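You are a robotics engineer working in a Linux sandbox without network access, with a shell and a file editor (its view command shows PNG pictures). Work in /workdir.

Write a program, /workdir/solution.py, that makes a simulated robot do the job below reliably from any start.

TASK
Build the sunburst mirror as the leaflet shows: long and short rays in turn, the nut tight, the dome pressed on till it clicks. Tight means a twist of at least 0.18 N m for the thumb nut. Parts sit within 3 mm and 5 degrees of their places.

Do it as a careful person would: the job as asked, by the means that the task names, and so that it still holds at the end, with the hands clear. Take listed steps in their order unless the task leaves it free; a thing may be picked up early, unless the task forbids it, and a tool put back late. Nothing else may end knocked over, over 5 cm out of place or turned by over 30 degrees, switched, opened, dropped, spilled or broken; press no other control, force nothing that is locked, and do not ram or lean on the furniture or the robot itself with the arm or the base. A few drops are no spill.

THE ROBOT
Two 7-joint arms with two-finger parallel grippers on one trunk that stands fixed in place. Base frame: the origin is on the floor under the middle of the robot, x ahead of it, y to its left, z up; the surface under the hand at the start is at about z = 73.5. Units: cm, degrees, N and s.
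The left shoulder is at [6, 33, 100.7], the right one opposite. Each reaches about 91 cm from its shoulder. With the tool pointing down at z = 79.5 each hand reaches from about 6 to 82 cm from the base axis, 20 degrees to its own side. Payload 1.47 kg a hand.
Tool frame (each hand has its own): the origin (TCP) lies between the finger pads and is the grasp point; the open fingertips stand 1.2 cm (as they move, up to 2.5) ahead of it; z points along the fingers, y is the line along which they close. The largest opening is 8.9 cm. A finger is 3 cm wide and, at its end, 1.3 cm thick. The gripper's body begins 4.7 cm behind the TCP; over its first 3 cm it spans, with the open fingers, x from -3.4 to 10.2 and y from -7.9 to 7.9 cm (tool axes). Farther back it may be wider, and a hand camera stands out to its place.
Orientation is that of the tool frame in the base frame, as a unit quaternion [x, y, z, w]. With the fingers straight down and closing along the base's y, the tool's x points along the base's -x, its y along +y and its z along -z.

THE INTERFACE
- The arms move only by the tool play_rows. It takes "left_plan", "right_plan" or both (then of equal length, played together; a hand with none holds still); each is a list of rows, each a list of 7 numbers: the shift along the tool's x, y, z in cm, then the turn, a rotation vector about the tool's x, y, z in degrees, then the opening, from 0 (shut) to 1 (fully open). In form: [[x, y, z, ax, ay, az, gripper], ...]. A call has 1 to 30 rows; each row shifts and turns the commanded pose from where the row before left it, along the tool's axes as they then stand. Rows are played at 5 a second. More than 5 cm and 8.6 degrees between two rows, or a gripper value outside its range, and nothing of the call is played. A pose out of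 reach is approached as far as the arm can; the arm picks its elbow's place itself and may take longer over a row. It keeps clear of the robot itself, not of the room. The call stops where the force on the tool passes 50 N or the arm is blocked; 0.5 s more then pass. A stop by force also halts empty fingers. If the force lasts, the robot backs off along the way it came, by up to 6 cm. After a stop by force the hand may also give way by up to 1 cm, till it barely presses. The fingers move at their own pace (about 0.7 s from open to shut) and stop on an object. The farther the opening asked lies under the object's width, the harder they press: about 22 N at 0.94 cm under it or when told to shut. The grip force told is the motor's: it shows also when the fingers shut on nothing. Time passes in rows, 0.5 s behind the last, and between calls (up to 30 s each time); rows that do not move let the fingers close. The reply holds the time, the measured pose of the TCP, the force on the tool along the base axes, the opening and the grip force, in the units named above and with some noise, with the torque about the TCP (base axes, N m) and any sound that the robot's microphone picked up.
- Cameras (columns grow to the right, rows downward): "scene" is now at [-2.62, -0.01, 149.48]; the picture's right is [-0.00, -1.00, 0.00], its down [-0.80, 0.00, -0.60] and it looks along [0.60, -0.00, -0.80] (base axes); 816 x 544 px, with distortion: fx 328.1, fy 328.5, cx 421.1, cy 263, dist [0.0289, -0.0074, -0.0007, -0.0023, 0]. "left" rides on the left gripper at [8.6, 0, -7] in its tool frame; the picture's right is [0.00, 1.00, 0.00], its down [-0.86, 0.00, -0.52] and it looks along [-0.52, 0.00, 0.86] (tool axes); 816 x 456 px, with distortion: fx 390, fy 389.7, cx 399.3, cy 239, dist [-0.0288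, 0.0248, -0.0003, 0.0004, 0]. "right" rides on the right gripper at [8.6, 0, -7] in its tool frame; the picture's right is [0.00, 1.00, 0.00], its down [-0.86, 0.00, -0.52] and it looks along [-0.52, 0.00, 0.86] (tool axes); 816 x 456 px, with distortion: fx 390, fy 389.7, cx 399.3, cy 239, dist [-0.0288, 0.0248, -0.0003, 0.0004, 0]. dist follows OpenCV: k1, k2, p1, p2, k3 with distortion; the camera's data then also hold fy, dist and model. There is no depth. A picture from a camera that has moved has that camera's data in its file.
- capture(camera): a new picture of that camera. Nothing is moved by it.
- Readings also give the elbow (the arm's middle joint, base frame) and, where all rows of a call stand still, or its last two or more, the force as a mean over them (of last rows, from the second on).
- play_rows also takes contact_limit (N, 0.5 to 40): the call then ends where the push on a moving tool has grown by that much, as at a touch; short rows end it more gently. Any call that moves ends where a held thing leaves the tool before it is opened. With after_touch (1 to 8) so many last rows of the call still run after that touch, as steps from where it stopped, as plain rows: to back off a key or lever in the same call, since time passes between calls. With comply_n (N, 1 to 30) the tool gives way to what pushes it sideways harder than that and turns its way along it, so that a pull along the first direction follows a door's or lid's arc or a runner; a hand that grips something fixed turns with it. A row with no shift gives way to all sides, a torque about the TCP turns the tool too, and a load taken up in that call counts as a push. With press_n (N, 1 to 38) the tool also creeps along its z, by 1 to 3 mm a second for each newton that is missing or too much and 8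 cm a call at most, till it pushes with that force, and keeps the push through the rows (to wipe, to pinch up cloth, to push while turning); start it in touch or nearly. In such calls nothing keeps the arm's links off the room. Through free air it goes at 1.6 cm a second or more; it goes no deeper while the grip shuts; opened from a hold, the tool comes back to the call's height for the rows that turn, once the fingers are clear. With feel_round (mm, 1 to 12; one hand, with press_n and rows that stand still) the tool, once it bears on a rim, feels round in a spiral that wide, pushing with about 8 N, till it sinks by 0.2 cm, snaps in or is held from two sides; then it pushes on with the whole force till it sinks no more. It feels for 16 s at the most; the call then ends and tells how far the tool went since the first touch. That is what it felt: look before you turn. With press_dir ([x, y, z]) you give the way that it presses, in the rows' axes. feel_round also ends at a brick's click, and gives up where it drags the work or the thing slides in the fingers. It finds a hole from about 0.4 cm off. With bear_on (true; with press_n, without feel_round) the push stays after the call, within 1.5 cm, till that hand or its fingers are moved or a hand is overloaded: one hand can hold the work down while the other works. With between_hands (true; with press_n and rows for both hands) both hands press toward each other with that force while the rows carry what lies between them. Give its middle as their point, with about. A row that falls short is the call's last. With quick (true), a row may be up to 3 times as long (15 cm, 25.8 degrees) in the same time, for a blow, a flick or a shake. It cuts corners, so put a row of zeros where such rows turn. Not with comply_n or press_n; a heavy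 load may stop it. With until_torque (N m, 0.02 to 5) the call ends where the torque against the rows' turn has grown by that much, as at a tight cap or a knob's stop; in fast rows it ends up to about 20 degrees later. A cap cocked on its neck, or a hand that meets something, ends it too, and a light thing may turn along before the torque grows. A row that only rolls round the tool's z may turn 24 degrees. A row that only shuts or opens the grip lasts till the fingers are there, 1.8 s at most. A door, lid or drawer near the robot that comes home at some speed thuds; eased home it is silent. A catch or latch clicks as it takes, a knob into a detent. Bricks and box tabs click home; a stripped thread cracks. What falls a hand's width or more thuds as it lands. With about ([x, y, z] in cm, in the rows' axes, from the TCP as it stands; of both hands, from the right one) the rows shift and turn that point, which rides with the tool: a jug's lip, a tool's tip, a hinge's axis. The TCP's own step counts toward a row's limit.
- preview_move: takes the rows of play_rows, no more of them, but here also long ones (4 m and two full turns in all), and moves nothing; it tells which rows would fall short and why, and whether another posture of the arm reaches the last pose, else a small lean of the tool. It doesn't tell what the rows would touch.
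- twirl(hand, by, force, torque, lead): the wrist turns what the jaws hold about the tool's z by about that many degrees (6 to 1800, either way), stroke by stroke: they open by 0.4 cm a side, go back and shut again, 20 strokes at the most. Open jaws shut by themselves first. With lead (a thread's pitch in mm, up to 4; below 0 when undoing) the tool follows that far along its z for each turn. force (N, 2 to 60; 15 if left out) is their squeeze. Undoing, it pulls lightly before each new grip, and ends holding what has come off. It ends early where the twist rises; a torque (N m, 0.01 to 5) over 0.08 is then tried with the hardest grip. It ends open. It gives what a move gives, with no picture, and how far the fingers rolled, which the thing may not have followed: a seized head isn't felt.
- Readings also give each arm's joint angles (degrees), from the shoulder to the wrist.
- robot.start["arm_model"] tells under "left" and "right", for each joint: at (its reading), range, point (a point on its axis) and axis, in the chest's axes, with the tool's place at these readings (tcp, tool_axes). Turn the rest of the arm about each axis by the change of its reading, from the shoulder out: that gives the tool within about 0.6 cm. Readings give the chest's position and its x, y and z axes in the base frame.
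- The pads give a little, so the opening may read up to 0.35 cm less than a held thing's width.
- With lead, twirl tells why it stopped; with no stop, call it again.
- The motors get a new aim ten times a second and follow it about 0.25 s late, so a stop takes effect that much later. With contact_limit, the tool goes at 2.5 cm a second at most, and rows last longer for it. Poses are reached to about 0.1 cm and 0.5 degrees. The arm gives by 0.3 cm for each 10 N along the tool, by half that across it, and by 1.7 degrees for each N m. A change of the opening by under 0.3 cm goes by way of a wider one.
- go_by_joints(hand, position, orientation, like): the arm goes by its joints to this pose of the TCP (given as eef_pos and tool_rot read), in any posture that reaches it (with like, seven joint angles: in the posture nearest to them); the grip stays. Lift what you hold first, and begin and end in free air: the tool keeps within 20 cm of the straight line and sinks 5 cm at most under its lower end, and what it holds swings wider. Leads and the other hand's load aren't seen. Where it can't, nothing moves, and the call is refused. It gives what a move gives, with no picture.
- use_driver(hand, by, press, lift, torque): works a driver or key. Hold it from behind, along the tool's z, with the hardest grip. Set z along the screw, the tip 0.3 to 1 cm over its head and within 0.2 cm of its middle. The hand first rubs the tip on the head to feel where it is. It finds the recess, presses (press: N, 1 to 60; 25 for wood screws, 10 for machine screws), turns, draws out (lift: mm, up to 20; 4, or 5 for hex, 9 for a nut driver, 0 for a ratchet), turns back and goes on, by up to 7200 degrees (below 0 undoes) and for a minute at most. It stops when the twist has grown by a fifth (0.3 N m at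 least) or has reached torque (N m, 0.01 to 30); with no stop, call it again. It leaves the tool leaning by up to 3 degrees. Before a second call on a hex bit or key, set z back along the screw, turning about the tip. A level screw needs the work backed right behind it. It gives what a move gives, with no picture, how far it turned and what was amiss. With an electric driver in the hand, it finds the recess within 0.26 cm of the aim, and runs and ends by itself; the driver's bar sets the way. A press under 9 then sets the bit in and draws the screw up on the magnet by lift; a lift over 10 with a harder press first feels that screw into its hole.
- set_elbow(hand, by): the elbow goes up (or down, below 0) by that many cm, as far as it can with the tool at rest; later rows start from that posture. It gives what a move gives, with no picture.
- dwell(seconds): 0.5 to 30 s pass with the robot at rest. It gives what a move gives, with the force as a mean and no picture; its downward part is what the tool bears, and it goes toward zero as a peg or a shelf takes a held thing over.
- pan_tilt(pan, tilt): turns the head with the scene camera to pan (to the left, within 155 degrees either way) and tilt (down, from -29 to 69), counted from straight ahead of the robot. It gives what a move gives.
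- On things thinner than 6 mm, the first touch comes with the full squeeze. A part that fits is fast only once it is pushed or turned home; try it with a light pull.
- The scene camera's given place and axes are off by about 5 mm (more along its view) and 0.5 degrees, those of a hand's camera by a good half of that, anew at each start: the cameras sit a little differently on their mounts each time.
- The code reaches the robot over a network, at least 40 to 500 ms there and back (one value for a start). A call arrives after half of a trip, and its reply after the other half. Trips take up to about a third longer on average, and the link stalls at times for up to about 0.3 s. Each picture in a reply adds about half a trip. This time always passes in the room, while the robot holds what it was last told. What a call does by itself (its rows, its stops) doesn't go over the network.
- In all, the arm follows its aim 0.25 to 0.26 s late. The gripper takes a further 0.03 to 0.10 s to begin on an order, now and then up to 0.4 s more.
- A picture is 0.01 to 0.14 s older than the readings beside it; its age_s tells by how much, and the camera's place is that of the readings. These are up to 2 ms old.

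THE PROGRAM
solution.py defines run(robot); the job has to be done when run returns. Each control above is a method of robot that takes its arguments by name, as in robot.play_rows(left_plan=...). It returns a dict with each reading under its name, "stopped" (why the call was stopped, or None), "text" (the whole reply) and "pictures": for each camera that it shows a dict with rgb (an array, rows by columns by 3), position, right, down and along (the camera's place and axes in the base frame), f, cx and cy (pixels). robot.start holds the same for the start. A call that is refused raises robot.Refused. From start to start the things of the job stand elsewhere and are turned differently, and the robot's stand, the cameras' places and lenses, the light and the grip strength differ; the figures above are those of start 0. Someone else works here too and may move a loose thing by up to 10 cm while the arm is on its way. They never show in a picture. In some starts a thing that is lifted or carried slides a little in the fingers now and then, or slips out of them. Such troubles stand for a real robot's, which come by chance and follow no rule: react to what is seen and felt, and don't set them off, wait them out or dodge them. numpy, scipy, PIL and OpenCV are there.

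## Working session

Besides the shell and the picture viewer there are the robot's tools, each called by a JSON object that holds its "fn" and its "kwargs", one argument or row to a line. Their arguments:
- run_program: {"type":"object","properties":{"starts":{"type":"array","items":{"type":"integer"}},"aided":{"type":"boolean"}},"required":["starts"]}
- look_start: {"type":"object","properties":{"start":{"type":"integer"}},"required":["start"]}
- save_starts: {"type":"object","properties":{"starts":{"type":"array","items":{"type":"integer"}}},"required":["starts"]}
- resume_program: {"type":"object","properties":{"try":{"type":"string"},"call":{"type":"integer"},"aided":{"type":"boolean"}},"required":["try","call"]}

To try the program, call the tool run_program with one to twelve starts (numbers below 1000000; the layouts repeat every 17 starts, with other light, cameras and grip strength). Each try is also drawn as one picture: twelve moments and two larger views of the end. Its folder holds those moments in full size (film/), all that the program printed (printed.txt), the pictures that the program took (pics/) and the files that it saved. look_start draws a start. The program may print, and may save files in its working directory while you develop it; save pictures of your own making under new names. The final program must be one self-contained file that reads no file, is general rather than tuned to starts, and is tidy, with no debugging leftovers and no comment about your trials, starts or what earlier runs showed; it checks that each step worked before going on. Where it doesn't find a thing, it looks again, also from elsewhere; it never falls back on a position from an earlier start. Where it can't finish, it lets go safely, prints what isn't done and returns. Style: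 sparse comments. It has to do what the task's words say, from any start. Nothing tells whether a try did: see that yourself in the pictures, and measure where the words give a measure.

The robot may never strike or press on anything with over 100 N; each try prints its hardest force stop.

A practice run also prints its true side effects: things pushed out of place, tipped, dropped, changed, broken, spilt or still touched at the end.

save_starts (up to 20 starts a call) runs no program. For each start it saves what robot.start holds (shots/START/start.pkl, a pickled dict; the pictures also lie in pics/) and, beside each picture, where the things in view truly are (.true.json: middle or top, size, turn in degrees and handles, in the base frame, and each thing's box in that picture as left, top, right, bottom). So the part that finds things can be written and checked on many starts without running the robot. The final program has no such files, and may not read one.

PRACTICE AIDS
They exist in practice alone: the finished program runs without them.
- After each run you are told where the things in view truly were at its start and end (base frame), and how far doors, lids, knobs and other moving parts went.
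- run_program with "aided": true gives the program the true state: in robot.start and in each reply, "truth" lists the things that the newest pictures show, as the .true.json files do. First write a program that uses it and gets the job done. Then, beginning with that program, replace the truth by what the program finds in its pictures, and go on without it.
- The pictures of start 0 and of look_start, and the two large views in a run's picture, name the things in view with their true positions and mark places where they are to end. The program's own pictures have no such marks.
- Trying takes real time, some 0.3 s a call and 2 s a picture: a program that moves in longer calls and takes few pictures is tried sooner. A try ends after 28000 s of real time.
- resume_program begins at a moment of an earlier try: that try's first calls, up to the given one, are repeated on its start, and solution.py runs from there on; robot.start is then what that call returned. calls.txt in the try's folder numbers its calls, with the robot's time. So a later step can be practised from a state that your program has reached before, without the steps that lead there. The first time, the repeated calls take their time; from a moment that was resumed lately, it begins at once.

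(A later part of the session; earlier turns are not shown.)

```bash
cd /workdir; sed -n 215,275p runs/029_start29/log.txt | cut -c1-230; echo; grep -E "stroke" runs/029_start25/log.txt | cut -c1-200; cat dev/x4.py
```

```text
 933 search <bezel 43.01 -13.05 -178.2 z0.00 s0.78> roll 0 pitch 0.00 | true [-0.01, 0.05] z 74.2 yaw 74.0 t0
 939 sight <bezel 43.02 -13.03 -178.2 z0.00 s1.44> | true [-0.02, 0.03] z 74.2 yaw 74.0 t0
 945 grasp right <bezel 43.02 -13.03 -178.2 z0.00 s1.44> 30 5.30 7.07 [-0.04, -0.02, -0.02]
 947 washer <washer 42.92 -13.02 -178.3 z3.79 s0.67> [-0.04, -0.06] | true [0.04, -0.04] z 78.0 yaw 74.0 t0
 949 washer <washer 48.96 6.85 -167.3 z6.65 s0.60> [0.01, -0.04] | true [0.05, 0.01] z 80.8 yaw 85.0 t1
 949 sight <hub 51.04 8.64 3.2 z0.00 s1.88> | true [-0.04, -0.04] z 74.9 yaw -87.0 t0
 954 stud [-0.01, 0.06, -0.2] | true [-0.04, 0.06] z 75.6 yaw 85.0 t0
 959 sight <hub 51.01 8.68 3.1 z0.00 s1.81> | true [-0.01, -0.08] z 74.9 yaw -87.0 t0
 959 stacked <bezel 51.03 8.68 3.1 z1.40 s0.64> [0.01, 0.0] z 1.50 | true [0.07, 0.02] z 75.6 yaw 85.0 t0
 962 sight <nut 64.06 -25.51 0.0 z0.00 s1.54> | true [0.04, 0.01] z 74.1 yaw -129.0 t0
 966 grasp right <nut 64.06 -25.51 0.0 z0.00 s1.54> 180 4.40 2.94 [0.05, 0.02, -0.07]
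 969 TROUBLE TESTDROP nut 2427.80 right [53.0, 6.8, 82.6] o5.34 hub[51.0,8.6,74.9]-87.0;short[54.8,2.8,74.2]-57.0;short[57.9,9.1,74.2]4.0;long[58.6,4.8,74.2]-26.0;bezel[51.0,8.7,75.6]85.0
 969 
 981 search <nut 55.86 0.92 -79.5 z1.42 s0.53> roll 0 pitch 15.42 | true [-0.06, 0.28] z 75.5 yaw 57.0 t180
 990 grasp left <nut 55.86 0.92 -79.5 z1.42 s1.53> 225 4.40 3.01 [0.03, 0.02, 0.02]
1009 search <nut 45.99 -10.20 -101.4 z0.00 s0.43> roll 0 pitch 0.00 | true [0.01, 0.1] z 74.1 yaw 172.0 t180
1015 sight <nut 46.03 -10.20 -101.4 z0.00 s1.32> | true [-0.03, 0.1] z 74.1 yaw 172.0 t180
1019 grasp right <nut 46.03 -10.20 -101.4 z0.00 s1.32> 315 4.40 2.93 [-0.06, -0.0, -0.04]
1022 gauge <nut 53.17 7.16 7.6 z6.49 s0.44> [0.18, -0.03] best 0.44 0.18 | true [-0.05, 0.01] z 80.6 yaw -79.0 t180
1022 sight <hub 51.03 8.64 3.1 z0.00 s1.77> | true [-0.03, -0.04] z 74.9 yaw -87.0 t0
1027 stud [-0.07, -0.02, 0.29] | true [-0.13, -0.04] z 76.2 yaw -79.0 t180
1028 stroke None [51.07, 8.73, 77.84] 200.30 [0.01, 0.08, 0.06] 2.93 | true [0.07, 0.06] z 75.9 yaw 80.0 t180
1035 sight <hub 51.11 8.69 2.7 z0.00 s1.64> | true [-0.01, 0.01] z 74.9 yaw -87.0 t0
1035 stacked <nut 50.91 8.80 2.7 z2.45 s0.41> [-0.2, 0.11] z 3.68 | true [0.19, -0.1] z 75.9 yaw 80.0 t180
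1041 sight <hub 51.13 8.71 2.6 z0.00 s1.64> | true [-0.03, -0.01] z 74.9 yaw -87.0 t0
1047 stroke None [51.21, 8.7, 77.79] 199.97 [0.07, 0.03, 0.02] 2.99 | true [0.07, 0.09] z 75.9 yaw -118.0 t180
1054 stroke None [51.2, 8.76, 77.91] 200.54 [0.06, 0.1, 0.0] 2.90 | true [0.07, 0.09] z 75.9 yaw 47.0 t180
1061 stroke None [51.18, 8.69, 77.78] 199.97 [-0.08, 0.07, 0.1] 2.92 | true [0.07, -0.01] z 75.9 yaw -160.0 t180
1068 stroke stopped in row 12 [51.19, 8.61, 77.78] 198.03 [-0.08, 0.05, 0.01] 2.98 | true [0.07, -0.11] z 75.9 yaw 0.0 t180
1075 sight <hub 51.11 8.66 2.0 z0.00 s1.70> | true [-0.01, 0.04] z 74.9 yaw -88.0 t0
1087 pin [0.11, 0.07, -0.02] [-4.7, 1.0, 11.7] [-16.9, 25.9, 13.7, 127.4, 62.7, 51.6, 36.1] | true [-0.01, 0.04] z 74.9 yaw -88.0 t0
1088 stroke None [51.06, 8.69, 78.2] 74.49 [0.08, 0.03, 0.01] 3.01 | true [-0.01, -0.06] z 75.9 yaw -75.0 t180
1092 pin [0.12, 0.06, -0.01] [-3.5, 0.9, 10.8] [-16.9, 25.9, 13.7, 127.4, 62.6, 51.6, 36.2] | true [-0.01, 0.04] z 74.9 yaw -88.0 t0
1093 stroke None [51.06, 8.63, 78.1] 75.38 [-0.02, -0.01, 0.01] 2.94 | true [-0.11, -0.06] z 75.9 yaw -151.0 t179
1100 pin [0.13, 0.06, -0.01] [-3.9, -0.7, 9.6] [-16.9, 25.9, 13.7, 127.4, 62.7, 51.6, 36.2] | true [-0.01, 0.04] z 74.9 yaw -88.0 t0
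1101 stroke None [51.14, 8.69, 78.18] 75.13 [0.03, -0.05, 0.01] 3.01 | true [-0.01, 0.04] z 75.9 yaw 133.0 t180
1108 pin [0.13, 0.06, -0.01] [-3.0, 1.2, 10.6] [-16.9, 25.9, 13.7, 127.4, 62.7, 51.5, 36.2] | true [-0.01, 0.04] z 74.9 yaw -88.0 t0
1109 stroke None [51.04, 8.66, 78.07] 74.81 [0.02, 0.0, 0.0] 2.90 | true [-0.01, -0.06] z 75.9 yaw 58.0 t179
1114 pin [0.14, 0.06, -0.01] [-3.3, -0.3, 9.5] [-16.9, 25.9, 13.7, 127.4, 62.7, 51.5, 36.2] | true [-0.01, 0.04] z 74.9 yaw -88.0 t0
1115 stroke None [50.92, 8.79, 78.13] 75.13 [0.02, -0.02, 0.02] 2.99 | true [-0.11, 0.04] z 75.9 yaw -17.0 t180
1122 pin [0.14, 0.06, -0.01] [-3.4, -0.5, 9.3] [-16.9, 25.9, 13.7, 127.4, 62.7, 51.5, 36.1] | true [-0.11, 0.04] z 74.9 yaw -88.0 t0
1123 stroke None [50.97, 8.82, 78.11] 74.90 [-0.02, -0.03, 0.04] 2.93 | true [-0.11, 0.04] z 75.9 yaw -93.0 t180
1127 pin [0.14, 0.06, -0.01] [-3.6, -0.1, 10.3] [-16.9, 25.9, 13.7, 127.4, 62.7, 51.5, 36.1] | true [-0.11, 0.04] z 74.9 yaw -88.0 t0
1128 stroke None [50.95, 8.82, 78.12] 74.97 [0.01, 0.03, -0.02] 2.99 | true [-0.11, 0.04] z 75.9 yaw -171.0 t180
1131 helper clock: 2764.9
left_eef_pos: [50.82, 21.1, 77.59]
left_tool_rot: [0.63, 0.651, -0.293, 0.305]
left_ft_force: [-1.8, 0.7, 9.2]
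left_still pressing with: 10
left_torque: [-0.08, 0.05, -0.06]
left_opening: 0.0
left_finger_force: 16.8
left_joint angles: [ [0.15, 0.06, -0.01] [-16.9, 25.9, 13.7, 127.4, 62.7, 51.5, 36.1] [50.67, 21.04, 77.6] 272.04 [-49.97, -1.78, 0.0]
1137 TROUBLE the nut doesn't come tight 2778.10 right [51.0, 8.9, 81.1] o4.41 hub[51.0,8.7,74.9]-88.0;bezel[51.0,8.7,75.6]82.0;nut[51.0,8.7,75.9]-171.0
1137 
1152 sight <hub 51.12 8.68 1.7 z0.00 s1.70> | true [-0.12, 0.02] z 74.9 yaw -88.0 t0
1158 stroke None [51.18, 8.87, 77.95] 200.51 [0.07, 0.06, 0.03] 2.86 | true [0.08, 0.12] z 75.9 yaw -12.0 t180
1165 stroke stopped in row 12 [51.27, 8.72, 77.78] 183.00 [0.06, 0.0, -0.07] 2.96 | true [0.08, 0.12] z 75.9 yaw 161.0 t180
1174 sight <hub 51.12 8.78 1.4 z0.00 s1.73> | true [-0.02, 0.12] z 74.9 yaw -89.0 t0
1186 pin [0.09, 0.03, -0.32] [-3.3, 0.4, 13.7] [-7.5, 26.5, 3.3, 126.2, 65.7, 55.5, -56.3] | true [-0.02, 0.12] z 74.9 yaw -89.0 t0
1187 stroke None [51.21, 8.78, 78.13] 75.13 [0.01, 0.04, 0.02] 2.91 | true [0.08, 0.02] z 75.9 yaw 86.0 t180

 935 stroke None [44.82, 2.89, 78.46] 199.57 [-0.09, 0.1, 0.03] 2.97 | true [0.09, 0.05] z 76.6 yaw 27.0 t0
 956 stroke None [44.84, 2.88, 78.01] 200.13 [-0.11, 0.02, 0.01] 2.97 | true [-0.04, -0.02] z 76.5 yaw -173.0 t0
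 960 stroke None [44.93, 2.95, 77.98] 200.23 [-0.03, 0.05, 0.04] 2.90 | true [0.06, 0.18] z 76.4 yaw -12.0 t0
 964 stroke None [44.85, 2.99, 77.97] 199.88 [-0.08, 0.03, 0.02] 2.95 | true [0.06, 0.08] z 76.4 yaw 148.0 t0
 971 stroke None [44.9, 3.08, 78.02] 199.88 [-0.04, 0.02, 0.03] 2.96 | true [0.06, 0.18] z 76.3 yaw -50.0 t0
 975 stroke None [44.88, 2.96, 78.07] 200.13 [-0.09, 0.07, 0.0] 2.92 | true [-0.04, 0.08] z 76.2 yaw 109.0 t0
 982 stroke None [44.8, 2.95, 77.9] 199.57 [-0.14, 0.13, 0.0] 3.01 | true [-0.04, 0.08] z 76.2 yaw -90.0 t0
 989 stroke None [44.87, 3.04, 77.83] 199.98 [-0.08, 0.09, 0.04] 2.92 | true [-0.04, 0.18] z 76.1 yaw 77.0 t0
 994 stroke None [44.85, 3.01, 77.95] 200.23 [-0.11, 0.1, 0.03] 2.95 | true [-0.04, 0.08] z 76.0 yaw -124.0 t0
1001 stroke None [44.95, 3.01, 78.04] 200.39 [-0.05, -0.02, 0.01] 2.99 | true [0.06, 0.18] z 76.0 yaw 37.0 t0
1008 stroke stopped in row 11 [44.96, 3.13, 78.03] 166.40 [0.0, -0.06, -0.03] 2.89 | true [0.06, 0.18] z 75.9 yaw -129.0 t0
1030 stroke stopped in row 25 [45.05, 2.95, 78.22] 67.43 [0.03, -0.04, -0.04] 2.93 | true [0.04, -0.07] z 75.9 yaw -173.0 t0
1038 stroke stopped in row 6  [44.98, 2.93, 78.14] 8.11 [0.0, -0.02, -0.17] 2.89 | true [0.04, -0.17] z 75.9 yaw -175.0 t0


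_bring = Builder.bring
_X = {"rng": None, "n": {}}


def _dropping(self, arm, yaw, height):
    if _X["rng"] is None:
        _X["rng"] = np.random.default_rng(int(abs(self.robot.start["left_eef_pos"][0] * 1000)))
    rng, kind = _X["rng"], arm.grip.kind
    done = _X["n"].get(kind, 0)
    if done < (2 if kind in RAYS else 1) and rng.random() < (0.3 if kind in RAYS else 0.5):
        _X["n"][kind] = done + 1
        hub = self.scene.hub
        goal = self.viewpoint(arm, Pose(at(hub.xy, TABLE + arm.grip.offset[2]), yaw), 4.0, height)
        d = goal.p - arm.aim.p; d[2] = 0; d /= length(d)
        self.travel(arm, goal.shifted(-d * rng.uniform(3, 11)))
        step = (arm.aim.axes.T @ d * rng.uniform(0.3, 2.0)).tolist(); wide = 3.0 if kind == "bezel" else HOLD[kind].wide + 1
        arm.play([step + [0, 0, 0, arm.gap]] * 2 + [step + [0, 0, 0, wide]] * 2 + [[0] * 6 + [wide]] * 3); arm.aim = arm.pose; arm.gap = wide
        raise Trouble("TESTDROP " + kind)
    return _bring(self, arm, yaw, height)


Builder.bring = _dropping
```

```bash
cd /workdir; cat dev/src/c_parts.py; grep -iE "crack|heard|sound" runs/029_start29/calls.txt | head; tail -5 runs/029_start29/calls.txt | cut -c1-300
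```

```text
# ---------------------------------------------------------------- parts

RAYS = ("long", "short")
NEEDED = {"hub": 1, "long": 6, "short": 6, "bezel": 1, "nut": 1, "dome": 1}
HEIGHT = {"hub": 1.4, "stud": 2.8, "long": 1.4, "short": 1.4, "bezel": 1.4, "rim": 1.4, "tray": 0.4, "nut": 1.2, "dome": 2.3}
RADIUS = {"hub": 5.55, "stud": 0.45, "bezel": 5.35, "rim": 5.35, "tray": 5.35, "nut": 1.5, "dome": 2.75}
# A ray's place is the point where it is gripped; its profile is (along, half width) from there.
PROFILE = {"long": np.array([(0, 0.49), (2.65, 0.49), (2.65, 0.7), (3.4, 1.05), (8.9, 1.05), (10.85, 0.08)]) - (5.3, 0),
           "short": np.array([(0, 0.49), (2.65, 0.49), (2.65, 0.7), (3.45, 0.83), (5.8, 0.83), (7.75, 0.08)]) - (5.3, 0)}
SEAT_RADIUS = 8.375               # from the stud to the place of a seated ray
SEAT_HEIGHT = {"bezel": 1.4, "nut": 1.8, "dome": 1.85}


def ring(radius, count):
    return radius * unit(np.arange(count) * 360 / count).T


def circle_edges(radius, z, count):
    """Edges are rows of a point, its tangent and whether the left side is known to be the brighter one."""
    return np.array([[radius * x, radius * y, z, -y, x, 0, 0] for x, y in ring(1, count)])


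def ray_edges(kind):
    rows = [[PROFILE[kind][0, 0], y, 1.4, 0, 1, 0, 0] for y in np.linspace(-0.3, 0.3, 6)]
    for a, b in zip(PROFILE[kind], PROFILE[kind][1:]):
        count = int(length(b - a) / 0.25)
        along = (b - a) / length(b - a)
        for t, side in itertools.product(range(count), (1, -1)):
            x, y = a + (t + 0.5) / count * (b - a)
            rows.append([x, side * y, 1.4 if y < 0.5 else 1.3, along[0], side * along[1], 0, 0])
    return np.array(rows)


def moved(edges, p, axes):
    return np.hstack([edges[:, :3] @ axes.T + p, edges[:, 3:6] @ axes.T, edges[:, 6:]])


EDGES = {"long": ray_edges("long"), "short": ray_edges("short"),
         "bezel": np.vstack([circle_edges(5.33, 1.2, 72), circle_edges(1.7, 0.38, 36), circle_edges(0.42, 0.38, 12)]),
         "washer": np.vstack([circle_edges(1.7, 0.38, 32), circle_edges(0.42, 0.38, 16)]),
         "nut": np.vstack([circle_edges(1.27, 1.2, 32), circle_edges(0.42, 1.2, 24)]),
         "dome": circle_edges(2.62, 1.9, 56),
         "slot": np.array([[r, side * 0.54, 1.1, side, 0, 0, 1] for r in np.linspace(3.4, 5.1, 7) for side in (1, -1)]),
         "wedge": np.array([[5.5, y, 1.1, 0, 1, 0, 1] for y in np.linspace(-0.55, 0.55, 5)])}


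@dataclass(eq=False)
class Part:
    kind: str
    xy: np.ndarray
    yaw: float = 0.0
    z: float = TABLE
    score: float = 0.0
    view: object = None                            # where it was last seen
    slots: dict = field(default_factory=dict)      # of the hub: the kind of ray in each filled slot
    stack: list = field(default_factory=list)      # of the hub: what is on its stud
    roll: int = 0                                  # of a fallen ray: quarter turns that took its top to its left
    pitch: float = 0.0                             # of a fallen part: how it slopes up toward its yaw

    @property
    def propped(self):
        return self.z > TABLE + 0.3 or self.pitch != 0

    @property
    def fallen(self):
        return self.roll != 0 or self.propped

    @property
    def height(self):
        return 2 * PROFILE[self.kind][:, 1].max() if self.roll % 2 else HEIGHT[self.kind]

    def seat(self, kind, slot=None):
        """A part of this kind in its place on the hub."""
        if kind not in RAYS:
            return Part(kind, self.xy, self.yaw, self.z + SEAT_HEIGHT[kind])
        yaw = self.yaw + 30 * slot
        return Part(kind, self.xy + SEAT_RADIUS * unit(yaw), yaw, self.z)

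    def pieces(self):
        stud = [Part("stud", self.xy, z=self.z)] * (self.kind == "hub")
        return [self] + stud + [self.seat(kind, slot) for slot, kind in self.slots.items()] + [self.seat(k) for k in self.stack]

    def solids(self):
        return [replace(self, kind="rim"), replace(self, kind="tray")] if self.kind == "bezel" else [self]

    def own_edges(self):
        if self.kind != "hub":
            return EDGES[self.kind]
        origin, edges = np.zeros(3), []
        for slot, kind in self.slots.items():
            blade = EDGES[kind][EDGES[kind][:, 0] > -2.2][::3]
            edges.append(moved(blade, at(SEAT_RADIUS * unit(30 * slot), 0), rot_z(30 * slot)))
        if self.stack:
            shown = [circle_edges(5.33, 1.2, 96)] + [circle_edges(1.7, 0.38, 64)] * (self.stack == ["bezel"])
            return np.vstack(edges + [moved(np.vstack(shown), SEAT_HEIGHT["bezel"] * UP, np.eye(3))])
        edges += [moved(EDGES["wedge"], origin, rot_z(30 * slot + 15)) for slot in range(12)]
        edges += [moved(EDGES["slot"], origin, rot_z(30 * slot)) for slot in range(12) if slot not in self.slots]
        return np.vstack(edges)

    def edges(self):
        return moved(self.own_edges(), at(self.xy, self.z), rot_z(self.yaw))

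    def outline(self):
        if self.kind not in RAYS:
            return self.xy + ring(RADIUS[self.kind], 32)
        half = PROFILE[self.kind]
        return self.xy + np.vstack([half, half[::-1] * (1, -1)]) @ rot_z(self.yaw)[:2, :2].T

    def distance(self, points):
        """From points to the outline; below zero inside."""
        offset = np.asarray(points)[..., :2] - self.xy
        if self.kind not in RAYS:
            beyond = np.linalg.norm(offset, axis=-1) - RADIUS[self.kind]
            return np.maximum(beyond, -0.8 - beyond) if self.kind == "rim" else beyond
        x, y = offset @ unit(self.yaw), abs(offset @ unit(self.yaw + 90))
        along, width = PROFILE[self.kind].T
        beyond, beside = np.maximum(along[0] - x, x - along[-1]), y - np.interp(x, along, width)
        return np.hypot(np.maximum(beyond, 0), np.maximum(beside, 0)) + np.minimum(np.maximum(beyond, beside), 0)

    def gap_to(self, other):
        return float(min(a.distance(b.rim()).min() for a, b in ((self, other), (other, self))))

    def rim(self):
        """Points all along the outline, and the middle."""
        corners = self.outline()
        shares = np.linspace(0, 1, 8 if self.kind in RAYS else 1, endpoint=False)[:, None, None]
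        return np.vstack([*(corners + shares * (np.roll(corners, -1, 0) - corners)), self.xy])

    def overlaps(self, other):
        """Whether the two take up much the same place."""
        return length(self.xy - other.xy) < 8 and max(np.mean(a.distance(b.rim()) < 0.6) for a, b in ((self, other), (other, self))) > 0.5
1678 3863.6 s play_rows
1679 3864.4 s play_rows
1680 3865.4 s go_by_joints
1681 3871.5 s play_rows
1682 3873.0 s go_by_joints
```

```bash
cd /workdir; sed -n '304,311p;315,322p' runs/029_start29/log.txt | cut -c1-260; for s in 52 55 57; do echo == $s; grep -E "stroke|TROUBLE" runs/029_start$s/log.txt | cut -c1-150 | tail -8; done; grep -n -B6 -A3 "not in its slot" runs/029_start55/log.txt | cut -c1-220
```

```text
1283 helper clock: 3062.9
left_eef_pos: [32.26, 26.86, 92.36]
left_tool_rot: [0.895, 0.331, 0.193, 0.229]
left_ft_force: [-0.1, -0.5, -0.6]
left_torque: [0.03, -0.05, 0.0]
left_opening: 0.0
left_finger_force: 18.2
left_joint angles: [49.0, -112.4, -60.8, 180.0,  [-8.13, 11.94, 14.91] [49.0, -112.4, -60.8, 180.0, -72.0, 79.2, 88.4] [40.39, 14.92, 77.45] 600.93 [-24.29, -43.7, 0.0]
1307 helper clock: 3118.8
left_eef_pos: [32.36, 27.22, 92.56]
left_tool_rot: [0.707, -0.643, 0.288, -0.07]
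left_ft_force: [0.9, 0.2, 0.2]
left_torque: [0.03, 0.0, -0.04]
left_opening: 0.0
left_finger_force: 18.0
left_joint angles: [45.0, -104.7, -57.2, 179.9, -6 [-8.02, 12.33, 15.11] [45.0, -104.7, -57.2, 179.9, -66.8, 71.6, -39.4] [40.38, 14.89, 77.45] 420.98 [-24.25, -43.72, 0.0]
== 52
 700 stroke None [54.21, 2.89, 77.97] 200.26 [-0.08, 0.19, 0.04] 2.90 | true [0.03, 0.05] z 76.2 yaw 13.0 t0
 704 stroke None [54.2, 2.83, 77.96] 200.26 [-0.08, -0.05, 0.02] 3.00 | true [-0.07, 0.05] z 76.2 yaw 173.0 t0
 711 stroke None [54.17, 2.89, 77.97] 199.85 [-0.07, 0.09, 0.04] 2.96 | true [-0.07, 0.25] z 76.1 yaw -26.0 t0
 718 stroke None [53.99, 3.09, 78.11] 199.53 [-0.02, 0.11, 0.01] 2.92 | true [-0.17, 0.15] z 76.0 yaw 134.0 t0
 722 stroke None [53.97, 3.09, 77.99] 200.10 [-0.06, 0.1, 0.05] 3.00 | true [-0.17, 0.15] z 76.0 yaw -65.0 t0
 729 stroke stopped in row 11 [54.15, 3.0, 77.93] 165.72 [0.01, -0.04, -0.01] 2.89 | true [-0.17, 0.15] z 75.9 yaw 135.0 t0
 751 stroke stopped in row 18 [54.06, 3.05, 78.12] 43.42 [0.02, -0.01, -0.08] 2.98 | true [-0.07, 0.05] z 75.9 yaw 91.0 t0
 756 stroke stopped in row 6  [54.05, 3.05, 78.12] 7.39 [-0.03, 0.0, -0.2] 2.90 | true [-0.07, 0.05] z 75.9 yaw 90.0 t0
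== 55
1045 stroke None [58.86, 0.64, 77.93] 199.84 [-0.04, 0.14, 0.03] 2.94 | true [0.06, -0.03] z 76.2 yaw -74.0 t0
1052 stroke None [58.85, 0.65, 77.98] 200.25 [-0.04, -0.01, 0.03] 2.95 | true [-0.04, 0.07] z 76.1 yaw 88.0 t0
1059 stroke None [58.7, 0.93, 77.94] 200.00 [0.04, 0.08, -0.02] 2.93 | true [-0.04, 0.07] z 76.0 yaw -111.0 t0
1064 stroke None [58.69, 1.05, 77.98] 199.84 [0.04, 0.09, -0.01] 3.00 | true [-0.04, 0.17] z 76.0 yaw 50.0 t0
1070 stroke stopped in row 12 [58.66, 1.04, 77.94] 179.35 [-0.01, -0.02, -0.02] 2.87 | true [-0.04, 0.17] z 75.9 yaw -121.0 t0
1093 stroke stopped in row 16 [58.75, 0.94, 78.1] 37.33 [-0.03, 0.01, -0.13] 2.92 | true [0.01, -0.05] z 75.9 yaw -154.0 t0
1098 stroke stopped in row 6  [58.74, 0.91, 78.12] 8.04 [0.01, 0.0, -0.17] 2.88 | true [0.11, -0.05] z 75.9 yaw -155.0 t0
1119 TROUBLE TESTDROP dome 2568.50 right [56.2, 0.2, 83.1] o7.91 hub[58.8,0.9,74.9]-87.0;short[52.9,-2.9,74.2]-146.0;short[52.5,4.0,74.2]154.0;bezel[5
== 57
 634 stroke None [55.54, 0.26, 78.08] 200.03 [-0.05, 0.12, 0.04] 3.03 | true [0.12, 0.09] z 76.2 yaw 118.0 t0
 641 stroke None [55.52, 0.23, 78.05] 199.52 [-0.06, 0.15, 0.0] 2.88 | true [0.12, -0.01] z 76.1 yaw -81.0 t0
 645 stroke None [55.58, 0.26, 77.91] 200.09 [-0.1, 0.09, 0.01] 3.02 | true [0.12, 0.09] z 76.0 yaw 79.0 t0
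 652 stroke None [55.53, 0.19, 77.92] 199.93 [-0.04, 0.02, 0.04] 2.95 | true [0.12, -0.01] z 76.0 yaw -120.0 t0
 657 stroke stopped in row 11 [55.56, 0.29, 77.99] 163.34 [-0.03, 0.0, -0.03] 2.92 | true [0.02, 0.09] z 75.9 yaw 77.0 t0
 676 stroke stopped in row 22 [55.48, 0.29, 78.11] 58.48 [0.04, -0.02, -0.18] 2.95 | true [0.05, 0.0] z 75.9 yaw 36.0 t0
 681 stroke stopped in row 4  [55.45, 0.23, 78.0] 1.83 [-0.02, 0.01, -0.17] 2.91 | true [0.05, -0.1] z 75.9 yaw 33.0 t0
 699 TROUBLE TESTDROP dome 1619.40 right [52.2, -6.1, 83.3] o7.84 short[56.3,-6.7,74.2]-82.0;short[49.9,-4.0,74.2]-143.0;long[52.2,-7.7,74.2]-112.0;do
42- 207   stir 0.12 0.39
43- 208   stir 0.22 0.40
44- 209   stir 0.30 0.40
45- 209 touch 0.40
46- 211 sight <hub 58.13 0.19 4.0 z0.00 s1.80> | true [-0.03, 0.01] z 74.9 yaw -86.0 t0
47- 211 seat <long 48.94 -0.37 -176.9 z0.00 s0.87> [0.83, -0.07] -0.90 | true [0.18, -0.02] z 74.4 yaw -177.0 t3
48: 211 TROUBLE the ray is not in its slot 464.40 left [55.1, -0.0, 85.2] o3.99 hub[58.1,0.2,74.9]-86.0;long[49.0,-0.4,74.4]-177.0
49- 211 
50- 223 search <long 49.19 -0.35 -176.7 z0.00 s0.66> roll 0 pitch 0.00 | true [-0.06, -0.04] z 74.4 yaw -177.0 t3
51- 229 sight <long 49.13 -0.31 -176.7 z0.00 s1.38> | true [-0.01, -0.09] z 74.4 yaw -177.0 t3
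```

```bash
cd /workdir; cat dev/src/f_plan.py
```

```text
# ---------------------------------------------------------------- planning

@dataclass
class Hold:
    depth: float                  # from the TCP down to the part's underside
    wide: float                   # openings: to come down with, to let go with, asked for and read while holding
    narrow: float
    asked: float
    held: float


HOLD = {"long": Hold(2.78, 3.5, 2.7, 0, 2.1), "short": Hold(2.78, 3.1, 2.25, 0, 1.66),
        "nut": Hold(2.65, 4.4, 3.9, 0, 2.97), "dome": Hold(3.2, 6.9, 6.25, 0, 5.46),
        "bezel": Hold(2.64, 5.3, 5.3, 7.1, 7.1), "hub": Hold(4.1, 2.8, 2.0, 0, 0.75)}
ALONGS = {"long": (0.5, -0.5, -1.5, 1.5, 2.5, 3.5, 4.2), "short": (-0.7, 0.1, -1.8, 0.9), "nut": (0, 1, -1)}   # off the usual grip
CARRY = 3.4                       # a load's underside is kept this far above the table
CHECK_VIEWS = ((-100, 6, 3, 0), (-50, 13, 1, 4), (0, 5, 3, 0), (50, 11, 2, -4), (100, 6, 3, 0))   # twist, up, ahead, aside
NUT_GRIP = TABLE + 4.6            # the height of a TCP that turns the nut
ELBOW_ROOM = 2.3                  # left between parts, so that the fingers still get at them


@dataclass
class Grip:
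    """How a hand holds a part: the tool's yaw against the part's, and the part's place in the tool frame."""
    arm: Arm
    kind: str
    turn: float
    offset: np.ndarray
    fallen: bool = False
    opening: float = 0.0

    def pose_for(self, part):
        pose = Pose(at(part.xy, part.z), part.yaw + self.turn)
        return pose.shifted(-pose.axes @ self.offset)

    def leaning(self, part, middle, direction):
        """The pose that holds the part's middle at a point, with the fingers leaning halfway toward a heading."""
        pose = Pose(middle, part.yaw + self.turn, lean(direction, 45))
        return pose.shifted(-pose.axes @ (self.offset - part.height / 2 * UP))

    def part_at(self, pose):
        p = pose.p + pose.axes @ self.offset
        return Part(self.kind, p[:2], pose.yaw - self.turn, p[2])


@dataclass
class Catch:
    """A way to drag a part: the opening before and during the drag, and the headings it works for."""
    arm: Arm
    pose: Pose
    gap: float
    asked: float
    courses: object
    cost: float


class Planner:
    """Chooses grips, places and ways from what is known of the scene."""

    def __init__(self, arms):
        self.arms = arms
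        self.scene = Scene()
        self.failures = []
        self.current = None

    @property
    def hub(self):
        if self.scene.hub is None:
            raise Trouble("the hub is not found")
        return self.scene.hub

    def other(self, arm):
        return self.arms[arm is self.arms[0]]

    def allows(self, arm, pose, gap, without=(), load=None, room=0.1, spare=0.0):
        return arm.reaches(pose, spare) and self.scene.room(pose, gap, without, load) > room

    def viewpoint(self, arm, pose, gap, height=7.0):
        """A pose from which the camera sees what lies at this one."""
        spots = (pose.shifted(-pose.axes @ (ahead, 0, height)) for ahead in (2.5, 1, 4, -0.5))
        return next((spot for spot in spots if self.allows(arm, spot, gap)), None)

    def check_poses(self, arm):
        """Poses that show the hub from all sides."""
        poses = []
        for twist, height, ahead, aside in CHECK_VIEWS:
            yaw = arm.azimuth(self.hub.xy) + 180 + twist
            spots = (Pose(at(self.hub.xy + ahead * unit(yaw) + aside * unit(yaw + 90), TABLE + 2.8 + height + up), yaw) for up in (0, 4))
            poses += [spot for spot in spots if self.allows(arm, spot, 4.0) and self.failed(arm, spot) < 2][:1]
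        return poses

    def to_calibrate(self):
        """An arm that can see the hub from more sides than its camera was calibrated from."""
        arms = (arm for arm in self.arms if self.scene.hub and arm.calibrated < len(CHECK_VIEWS))
        return next((arm for arm in arms if len(self.check_poses(arm)) > max(arm.calibrated, 2)), None)

    def approach_gap(self, part, pose):
        hold = HOLD[part.kind]
        gaps = [gap for gap in np.linspace(hold.wide, hold.narrow - 0.4 * (part.fallen and part.kind == "nut"), 3) if self.scene.room(pose, gap, [part]) > 0.1]
        return max(gaps, key=lambda gap: min(self.scene.room(pose, gap, [part]), (gap - hold.narrow) / 2 + 0.3), default=None)

    def failed(self, arm, pose):
        return sum(name == arm.name and length(p.p - pose.p) < 1.5 and abs(wrap(p.yaw - pose.yaw)) < 20
                   for name, p in self.failures)

    def strain(self, arm, pose):
        """A cost that grows toward the limits of an arm's reach, and where it has failed before."""
        return (max(length(pose.p[:2] - arm.shoulder[:2]) - 55, 0) / 8 + (arm.twist(pose) / 120) ** 4
                + 3 * self.failed(arm, pose))

    def grips(self, part, alongs=None):
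        """The ways to take a part as (cost, grip), the best first."""
        options = []
        turns = (0, 180) if part.kind in RAYS else range(0, 360, 15)
        lifts = (0, 0.3, 0.6) if part.propped else (0,)
        alongs = alongs or (ALONGS.get(part.kind, (0,)) if part.fallen else (0,))
        for arm, turn, along, lift in itertools.product(self.arms, turns, alongs, lifts):
            ahead = along * unit(turn)[0] if part.kind in RAYS else along
            depth = HOLD[part.kind].depth + max(lift + ahead * unit(turn)[0] * np.sin(np.radians(part.pitch)), TABLE - part.z)
            grip = Grip(arm, part.kind, turn, np.array([ahead, 0, depth]), part.fallen)
            pose = grip.pose_for(part)
            gap = arm.reaches(pose) and self.failed(arm, pose) < 3 and self.approach_gap(part, pose)
            if gap and self.viewpoint(arm, pose, gap):
                options.append((self.strain(arm, pose) + lift + abs(along) / 4 - min(self.scene.room(pose, gap, [part]), 1), grip))
        return sorted(options, key=lambda option: option[0])

    def free_slots(self, kind):
        slots = self.hub.slots
        first = next(iter(slots), None)
        return [slot for slot in range(12) if slot not in slots
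                and (first is None or ((slot - first) % 2 == 0) == (slots[first] == kind))]

    def crowding(self, target, moved_part, gap=ELBOW_ROOM):
        """The loose parts that are too close to a place."""
        return [part for part in self.scene.parts if part.kind != "hub" and part is not moved_part and target.gap_to(part) < gap]

    def fits_slot(self, grip, hub, slot, without):
        pose, gap = grip.pose_for(hub.seat(grip.kind, slot)), HOLD[grip.kind].narrow
        return (self.allows(grip.arm, pose, gap, without, spare=1.0)
                and self.viewpoint(grip.arm, Pose(at(hub.xy, pose.p[2]), pose.yaw), gap, 5.5) is not None)

    def insertion(self, kind, current):
        """The best ray to put in next, its grip and its slot."""
        hub, options = self.hub, []
        for ray in self.scene.of_kind(kind):
            for (cost, grip), slot in itertools.product(self.grips(ray), self.free_slots(kind)):
                pose = grip.pose_for(hub.seat(kind, slot))
                cost += self.strain(grip.arm, pose) + length(ray.xy - hub.xy) / 15 + 2 * (grip.arm is not current)
                options.append((cost + 0.5 * (grip.turn != 0) + length(ray.xy - pose.p[:2]) / 30, ray, grip, slot))
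        options.sort(key=lambda option: option[0])
        return next(((ray, grip, slot) for _, ray, grip, slot in options
                     if self.fits_slot(grip, hub, slot, [hub, ray]) and not self.crowding(hub.seat(kind, slot), ray)), None)

    def reach_map(self, arm):
        return np.linalg.norm(GRID - arm.shoulder[:2], axis=-1)

    def site(self):
        """The nearest place where the finished mirror has room and both hands can work on it, unless the hub is at one."""
        scene, hub = self.scene, self.hub
        reach = np.array([self.reach_map(arm) for arm in self.arms])
        slack = np.min([scene.inside - 12, scene.from_tall - 18, scene.from_things - 15, 62 - reach.max(0), reach.min(0) - 34], 0)
        grips = [Grip(arm, "long", turn, HOLD["long"].depth * UP) for arm in self.arms for turn in (0, 180)]

        def workable(xy):
            return all(any(self.fits_slot(grip, replace(hub, xy=xy), slot, scene.parts) for grip in grips) for slot in range(12))

        if lookup(slack, hub.xy) > min(0, slack.max() - 2) and workable(hub.xy):
            return None
        cost = (np.linalg.norm(GRID - hub.xy, axis=-1) + 20 * np.maximum(2 - slack, 0))[::3, ::3].ravel()
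        sites = GRID[::3, ::3].reshape(-1, 2)[np.argsort(cost)[:100]]
        site = next((xy for xy in sites if workable(xy)), sites[0])
        return site if length(site - hub.xy) > 1.5 else None

    def parking(self, grip, near, site, moved_part=None, shared=False):
        """A free place for a part, off the site, where the hand (or each hand) can take it again either way round."""
        scene, arm = self.scene, grip.arm
        pieces = scene.pieces([moved_part])
        free = np.min([scene.inside, scene.from_things, np.linalg.norm(GRID - site, axis=-1) - 14.5]
                      + [piece.distance(GRID) for piece in pieces], 0)
        reach = self.reach_map(arm)
        cost = np.linalg.norm(GRID - near, axis=-1) + 2 * np.maximum(16 - scene.from_tall, 0)
        cost += 2 * np.maximum(7 - scene.inside, 0) + np.maximum(reach - 58, 0)
        if shared:
            cost += 10 * np.maximum(np.max([self.reach_map(each) for each in self.arms], 0) - 66, 0)
        usable = (free > ELBOW_ROOM + 1) & (reach > 28) & (reach < 66) & (np.linalg.norm(GRID - near, axis=-1) > 3 * bool(moved_part))
        usable[1::2] = usable[:, 1::2] = False
        for xy in GRID[usable][np.argsort(cost[usable])]:
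            azimuth = np.mean([each.azimuth(xy) for each in (self.arms if shared else [arm])])
            for twist in (90, -90, 75, -75, 105, -105) if shared else (90, -90, 60, -60, 120, -120):
                spot = Part(grip.kind, xy, azimuth + 180 + twist - grip.turn)
                pose, gap = grip.pose_for(spot), HOLD[grip.kind].wide
                if (lookup(free, spot.rim()).min() > ELBOW_ROOM + 0.4 and not self.failed(arm, pose)
                        and self.allows(arm, pose, gap, [moved_part], room=0.5) and self.viewpoint(arm, pose, gap)):
                    return spot
        return None

    def handover(self, grip, ray):
        """How to pass a ray to the other hand so that it comes a quarter turn nearer to upright: that hand's grip and both poses."""
        giver, taker, options = grip.arm, self.other(grip.arm), []
        along = grip.offset[0] * unit(grip.turn)[0] - 3.5
        sides = {1: (1,), 2: (1, -1), 3: (-1,)}[ray.roll]
        for x, y, slant, side, turn in itertools.product((38, 44, 50, 56), range(-15, 16, 6), (-25, 0, 25), sides, (0, 180)):
            direction, middle = slant - 90 * giver.side, np.array([x, y, TABLE + 6.5])
            held = replace(ray, yaw=direction - 90 * side)
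            taking = Grip(taker, ray.kind, turn, np.array([along * unit(turn)[0], 0, HOLD[ray.kind].depth]), True)
            give = grip.leaning(held, middle, direction)
            take = taking.leaning(replace(held, roll=ray.roll - side), middle, direction + 180)
            if all(self.allows(arm, pose.backed(back), 3.6, spare=3) for arm, pose in ((giver, give), (taker, take)) for back in (0, 6)):
                cost = self.strain(giver, give) + self.strain(taker, take) + abs(slant) / 50 + abs(x - 46) / 20 + abs(y) / 20
                options.append((cost - min(length(middle[:2] - self.scene.hub_model.xy), 16) / 8, taking, give, take))
        return min(options, key=lambda option: option[0])[1:] if options else None

    def way(self, arm, goal):
        """Poses that lead round the things on the table to a goal."""
        start, grip = arm.aim, arm.grip
        low = TABLE + CARRY + (grip.offset[2] if grip else 3)
        for z, back in itertools.product((low, TABLE + 14, HIGH), (0, 5, 10, 16)):
            first, last = start.height(max(z, start.p[2], goal.p[2])), goal.height(max(z, goal.p[2], min(start.p[2], TABLE + 14)))
            poses = [first, *(pose.shifted((-np.clip(pose.p[0] - 26, 0, back), 0, 0)) for pose in (first, last)), last]
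            twists = [arm.twist_now()] + [arm.twist(pose) for pose in poses[1:]]
            steps = [step for a, b, twist in zip(poses, poses[1:], twists) for step in arm.course(a, b, twist, 2.0)]
            loads = [grip and grip.part_at(step) for step in steps]
            if all(self.scene.room(step, max(arm.gap, arm.opening), load=load) > 0 and length(step.p[:2] - arm.shoulder[:2]) > 20
                   and arm.stretch(step) < arm.SPAN + 1 and (load is None or back == 0 or lookup(self.scene.inside, load.xy) > 2)
                   for step, load in zip(steps, loads)):
                return poses + [goal]
        raise Trouble("no free way")

    def leaning(self, tip, direction, angle, yaw, gap=0.0):
        """The pose of fingers that lean toward a heading, with the middle of their lowest edge at a point."""
        pose = Pose(tip, yaw, lean(direction, angle))
        corners = np.array(list(itertools.product((-1.5, 1.5), (-1.3, 1.3), [tip_ahead(gap)]))) @ pose.axes.T
        return pose.shifted(-corners[corners[:, 2] < corners[:, 2].min() + 0.05].mean(0))

    def catches(self, arm, part):
        """Leaning fingers reach farther, and under overhangs: they pinch the part, hook behind it or press on its top."""
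        hold, azimuth = HOLD[part.kind], arm.azimuth(part.xy)
        middle = part.xy + {"long": 0.3, "short": -0.9}.get(part.kind, 0) * unit(part.yaw)
        for angle in (15, 25, 40):
            def pose(xy, z, gap):
                return self.leaning(at(xy, part.z + z), direction, angle, direction + 180, gap)

            for direction in part.yaw + np.array([0, 180]) if part.kind in RAYS else azimuth + np.arange(-60, 61, 20):
                place = pose(part.xy - 0.4 * unit(direction), hold.depth - tip_ahead(hold.held), hold.held)
                yield Catch(arm, place, hold.wide, hold.asked, range(0, 360, 20), 0)
                yield Catch(arm, place, hold.narrow, hold.asked, range(0, 360, 20), 1)
            for direction in part.yaw + np.array([90, -90]) if part.kind in RAYS else ():
                behind, gap = 1.6 + 1.1 * np.tan(np.radians(angle)), 2.5 if part.kind == "long" else 1.0
                yield Catch(arm, pose(middle + behind * unit(direction), 0.35, gap), gap, gap, direction + np.arange(156, 205, 12), 0.5)
                yield Catch(arm, pose(middle + 0.5 * unit(direction), 1.4, 0), 0, 0, direction + np.arange(120, 241, 30), 12)

    def dragging(self, part):
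        """The catch and the shift that bring a part to where it can be taken."""
        scene = self.scene
        free = np.min([scene.inside - 1.5, scene.from_things] + [other.distance(GRID) for other in scene.pieces([part])], 0)
        rim = part.rim()
        least = min(lookup(free, rim).min() - 0.3, 0.5)

        def lack(shift):
            xy = part.xy + shift
            return (max(min(length(xy - arm.shoulder[:2]) for arm in self.arms) - 66, 0) + max(14 - lookup(scene.from_tall, xy), 0) / 2
                    + max(ELBOW_ROOM + 0.5 - lookup(free, rim + shift).min(), 0))

        options = []
        for catch in (catch for arm in self.arms for catch in self.catches(arm, part)):
            arm, pose, gap = catch.arm, catch.pose, catch.gap
            if (self.failed(arm, pose) > 1 or not all(self.allows(arm, pose.raised(up), gap, [part], spare=0.5) for up in (0, 2.5))
                    or not self.viewpoint(arm, pose, max(gap, 4.0))):
                continue
            for course in catch.courses:
                for distance in range(1, 17):
                    shift = distance * unit(course)
                    if lookup(free, rim + shift).min() < least or not self.allows(arm, pose.shifted(at(shift, 0)), gap, [part]):
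                        break
                    if distance >= 3:
                        cost = catch.cost + length(pose.tilt) / 40 + 2 * self.failed(arm, pose) + 0.5 * (arm is not self.current)
                        options.append((cost + lack(shift) + distance / 10, catch, shift))
        options.sort(key=lambda option: option[0])
        options = [(catch, shift) for cost, catch, shift in options if cost < options[0][0] + 6]
        _, firsts = np.unique([np.round(shift / 1.5) @ (1, 100) for _, shift in options], return_index=True)
        freeing = (options[i] for i in sorted(firsts)[:40] if self.frees(part, options[i][1]))
        return next(itertools.chain(freeing, options), None)

    def frees(self, part, shift):
        """Whether a part could be taken after this shift."""
        home, part.xy = part.xy, part.xy + shift
        grips = self.grips(part)
        part.xy = home
        return bool(grips)

    def pinning(self, arm, helper):
        """Where the helping hand presses on a long ray, and where the other one begins its turn."""
        hub, options = self.hub, []
        starts = [Pose(at(hub.xy, NUT_GRIP), arm.azimuth(hub.xy) + 180 + twist) for twist in range(-45, 136, 30)]
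        starts = [start for start in starts if arm.reaches(start) and self.swing(arm, start) >= 80]
        slots = [slot for slot, kind in hub.slots.items()
                 if kind == "long" and abs(wrap(hub.yaw + 30 * slot + 180 - helper.azimuth(hub.xy))) < 75]
        for slot, angle, turn in itertools.product(slots, (20, 35, 50), (0, 90, 180, 270)):
            inward = hub.yaw + 30 * slot + 180
            pin = self.leaning(at(hub.xy - 11.5 * unit(inward), TABLE + 1.4), inward, angle, inward + turn)
            if not self.allows(helper, pin, 0, [hub], spare=2):
                continue
            for start in starts:
                hands = min(hands_apart(Pose(start.p, start.yaw - turned), pin) for turned in (0, 25, 50, 75))
                arms = np.linalg.norm(arm.forearm(start)[:, None] - helper.forearm(pin), axis=-1).min()
                if hands > 1.5 and arms > 14:
                    cost = self.strain(helper, pin) + self.strain(arm, start) + angle / 30 - min(hands, 4) / 2 - min(arms, 24) / 8
                    options.append((cost + max(32 - length(pin.p[:2] - helper.shoulder[:2]), 0) / 4, pin, start))
        return min(options, key=lambda option: option[0])[1:] if options else None

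    def swing(self, arm, pose):
        """How far the hand can turn the nut from this pose, up to 200 degrees."""
        for angle in range(20, 201, 20):
            if not self.allows(arm, Pose(pose.p, pose.yaw - angle), HOLD["nut"].wide, [self.hub]):
                return angle - 20
        return 200
```

```bash
cd /workdir; for f in runs/02[5-9]_start*/log.txt; do if grep -q "out of reach" $f; then echo $f; grep -E -B1 "TROUBLE.*out of reach" $f | cut -c1-250; fi; done 2>/dev/null | head -50; cat dev/note.py; cat dev/lint.py | head -40
```

```text
runs/026_start17/log.txt
 954 sight <hub 49.05 6.06 7.0 z0.00 s1.84> | true [0.05, 0.04] z 74.9 yaw -83.0 t0
 962 TROUBLE the right arm was out of reach 2288.80 left [49.1, 6.0, 83.0] o4.38 hub[49.1,6.1,74.9]-83.0;bezel[49.1,6.1,75.6]-153.0;nut[49.1,6.1,75.9]-124.0
--
 990 sight <hub 48.84 6.12 7.3 z0.00 s1.85> | true [0.06, -0.02] z 74.9 yaw -83.0 t0
1001 TROUBLE the right arm was out of reach 2365.00 left [49.0, 6.2, 83.2] o4.45 hub[48.9,6.1,74.9]-83.0;bezel[48.9,6.1,75.6]-153.0;nut[48.9,6.1,75.9]-126.0
runs/026_start24/log.txt
 551 sight <dome 43.96 -11.05 130.8 z0.00 s1.42> | true [0.04, -0.05] z 74.6 yaw -118.0 t0
 555 TROUBLE the right arm was out of reach 1344.10 right [16.4, 14.9, 92.0] o4.04 
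 558 TROUBLE the right arm was out of reach 1347.60 right [16.5, 15.0, 92.0] o1.01 
 561 TROUBLE the right arm was out of reach 1350.90 right [16.5, 15.0, 92.0] o1.01 
 564 TROUBLE the right arm was out of reach 1354.20 right [16.5, 15.0, 92.0] o1.01 
 567 TROUBLE the right arm was out of reach 1357.50 right [16.5, 15.0, 92.0] o1.01 
 570 TROUBLE the right arm was out of reach 1360.80 right [16.5, 15.0, 92.0] o1.01 
 573 TROUBLE the right arm was out of reach 1364.10 right [16.5, 15.0, 92.0] o1.01 
 576 TROUBLE the right arm was out of reach 1367.40 right [16.5, 15.0, 92.0] o1.01 
runs/026_start28/log.txt
 819 sight <hub 44.63 4.38 9.1 z0.00 s1.79> | true [0.07, 0.12] z 74.9 yaw -111.0 t0
 829 TROUBLE the left arm was out of reach 2220.10 right [44.6, 4.4, 83.0] o4.39 hub[44.7,4.5,74.9]-111.0;bezel[44.7,4.4,75.6]-122.0;nut[44.7,4.5,75.9]153.0
runs/028_start50/log.txt
 643 sight <hub 50.09 7.75 -10.8 z0.00 s1.81> | true [0.01, -0.05] z 74.9 yaw -11.0 t0
 653 TROUBLE the left arm was out of reach 1570.30 right [50.0, 7.8, 83.2] o4.43 hub[50.1,7.7,74.9]-11.0;bezel[50.1,7.7,75.6]-52.0;nut[50.1,7.7,75.9]30.0
runs/029_start29/log.txt
left_joint angles: [49.0, -112.4, -60.8, 180.0,  [-8.13, 11.94, 14.91] [49.0, -112.4, -60.8, 180.0, -72.0, 79.2, 88.4] [40.39, 14.92, 77.45] 600.93 [-24.29, -43.7, 0.0]
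1288 TROUBLE the left arm was out of reach 3074.00 right [51.3, 8.8, 83.1] o4.41 hub[51.4,8.9,74.9]-89.0;bezel[51.3,8.9,75.6]81.0;nut[51.4,8.9,75.9]-144.0
--
left_joint angles: [45.0, -104.7, -57.2, 179.9, -6 [-8.02, 12.33, 15.11] [45.0, -104.7, -57.2, 179.9, -66.8, 71.6, -39.4] [40.38, 14.89, 77.45] 420.98 [-24.25, -43.72, 0.0]
1312 TROUBLE the left arm was out of reach 3130.50 right [51.4, 8.8, 83.1] o4.41 hub[51.4,8.9,74.9]-89.0;bezel[51.3,8.9,75.6]81.0;nut[51.4,8.9,75.9]-144.0


_LOG = {"robot": None, "truth": []}
_KIND = {'long gold ray': 'long', 'short silver ray': 'short', 'slotted mirror hub': 'hub', 'round mirror bezel': 'bezel', 'thumb nut': 'nut', 'mirror dome': 'dome'}


def note(*items, truth=None):
    def text(v):
        if isinstance(v, Part):
            return f"<{v.kind} {v.xy[0]:.2f} {v.xy[1]:.2f} {wrap(v.yaw):.1f} z{v.z - TABLE:.2f} s{v.score:.2f}>"
        if isinstance(v, np.ndarray):
            return str(np.round(v, 2).tolist())
        return f"{v:.2f}" if isinstance(v, float) else str(v)[:260]
    line = f"{_LOG.get('calls', 0):4d} " + " ".join(text(v) for v in items)
    if truth is not None:
        near = [t for t in _LOG["truth"] if _KIND.get(t["name"]) == truth.kind]
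        if near:
            def place(t):
                back = (PROFILE[truth.kind][0, 0] + PROFILE[truth.kind][-1, 0]) / 2 if truth.kind in RAYS else 0
                return np.array(t["centre"][:2]) - back * unit(t["yaw"])
            t = min(near, key=lambda t: length(place(t) - truth.xy))
            line += f" | true {np.round(place(t) - truth.xy, 2).tolist()} z {t['centre'][2]} yaw {t['yaw']} t{t.get('tilt')}"
    with open("log.txt", "a") as f:
        f.write(line + "\n")


def dump(b):
    import pickle
    try:
        sc = b.scene
        data = dict(parts=[dict(vars(p), view=None) for p in sc.parts], hub=dict(vars(sc.hub_model), view=None), solid=np.packbits(sc.solid),
                    bare=sc.bare, inside=sc.inside, failures=[(n, vars(p)) for n, p in b.failures], mounts=[a.mount for a in b.arms])
        pickle.dump(data, open(f"scene_{_LOG['calls']}.pkl", "wb"))
    except Exception as e:
        return repr(e)


def around(arm):
    if arm is None: return ""
    p = arm.pose.p
    return f"{arm.name} {np.round(p, 1).tolist()} o{arm.opening} " + ";".join(f"{_KIND.get(t['name'])}{t['centre']}{t['yaw']}" for t in _LOG["truth"] if length(np.array(t["centre"][:2]) - p[:2]) < 6 or t["centre"][2] > 74.35 and _KIND.get(t["name"]) in RAYS).replace(" ", "")


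class _Spy:
    def __init__(self, robot):
        self._robot = robot
        _LOG["calls"] = 0

    def __getattr__(self, name):
        thing = getattr(self._robot, name)
        if name in ("start", "Refused"):
            return thing

        def call(**arguments):
            reply = thing(**arguments)
            _LOG["calls"] += 1
            if reply.get("truth"):
                _LOG["truth"] = reply["truth"]
            if reply.get("heard"):
                note("HEARD", reply["heard"])
            return reply
        return call


_run = run


def run(robot):
    import traceback
    try:
        _run(_Spy(robot))
    except Exception:
        with open("log.txt", "a") as f:
            f.write(traceback.format_exc())
        raise
import ast,builtins,sys,re
src=open(sys.argv[1]).read(); tree=ast.parse(src)
names={n.id for n in ast.walk(tree) if isinstance(n,ast.Name) and isinstance(n.ctx,ast.Store)}|{n.name for n in ast.walk(tree) if isinstance(n,(ast.FunctionDef,ast.ClassDef))}|{a.arg for n in ast.walk(tree) if isinstance(n,ast.arguments) for a in n.args+n.kwonlyargs+[x for x in (n.vararg,n.kwarg) if x]}|{(a.asname or a.name) for n in ast.walk(tree) if isinstance(n,(ast.Import,ast.ImportFrom)) for a in n.names}|{n.name for n in ast.walk(tree) if isinstance(n,ast.ExceptHandler)}
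print('undefined',{n.id for n in ast.walk(tree) if isinstance(n,ast.Name) and n.id not in names and not hasattr(builtins,n.id)})
defs={n.name for n in ast.walk(tree) if isinstance(n,ast.FunctionDef)}; stores={n.attr for n in ast.walk(tree) if isinstance(n,ast.Attribute) and isinstance(n.ctx,ast.Store)}
print('unknown attrs',{n.attr for n in ast.walk(tree) if isinstance(n,ast.Attribute) and ast.unparse(n.value) in ('self','arm','scene','self.scene','hub','part','view','grip','pose') and n.attr not in defs|stores|names})
print('unused',[d for d in defs|{t.id for n in tree.body if isinstance(n,ast.Assign) for t in n.targets if isinstance(t,ast.Name)} if len(re.findall(r'\b'+d+r'\b',src))<2])
```

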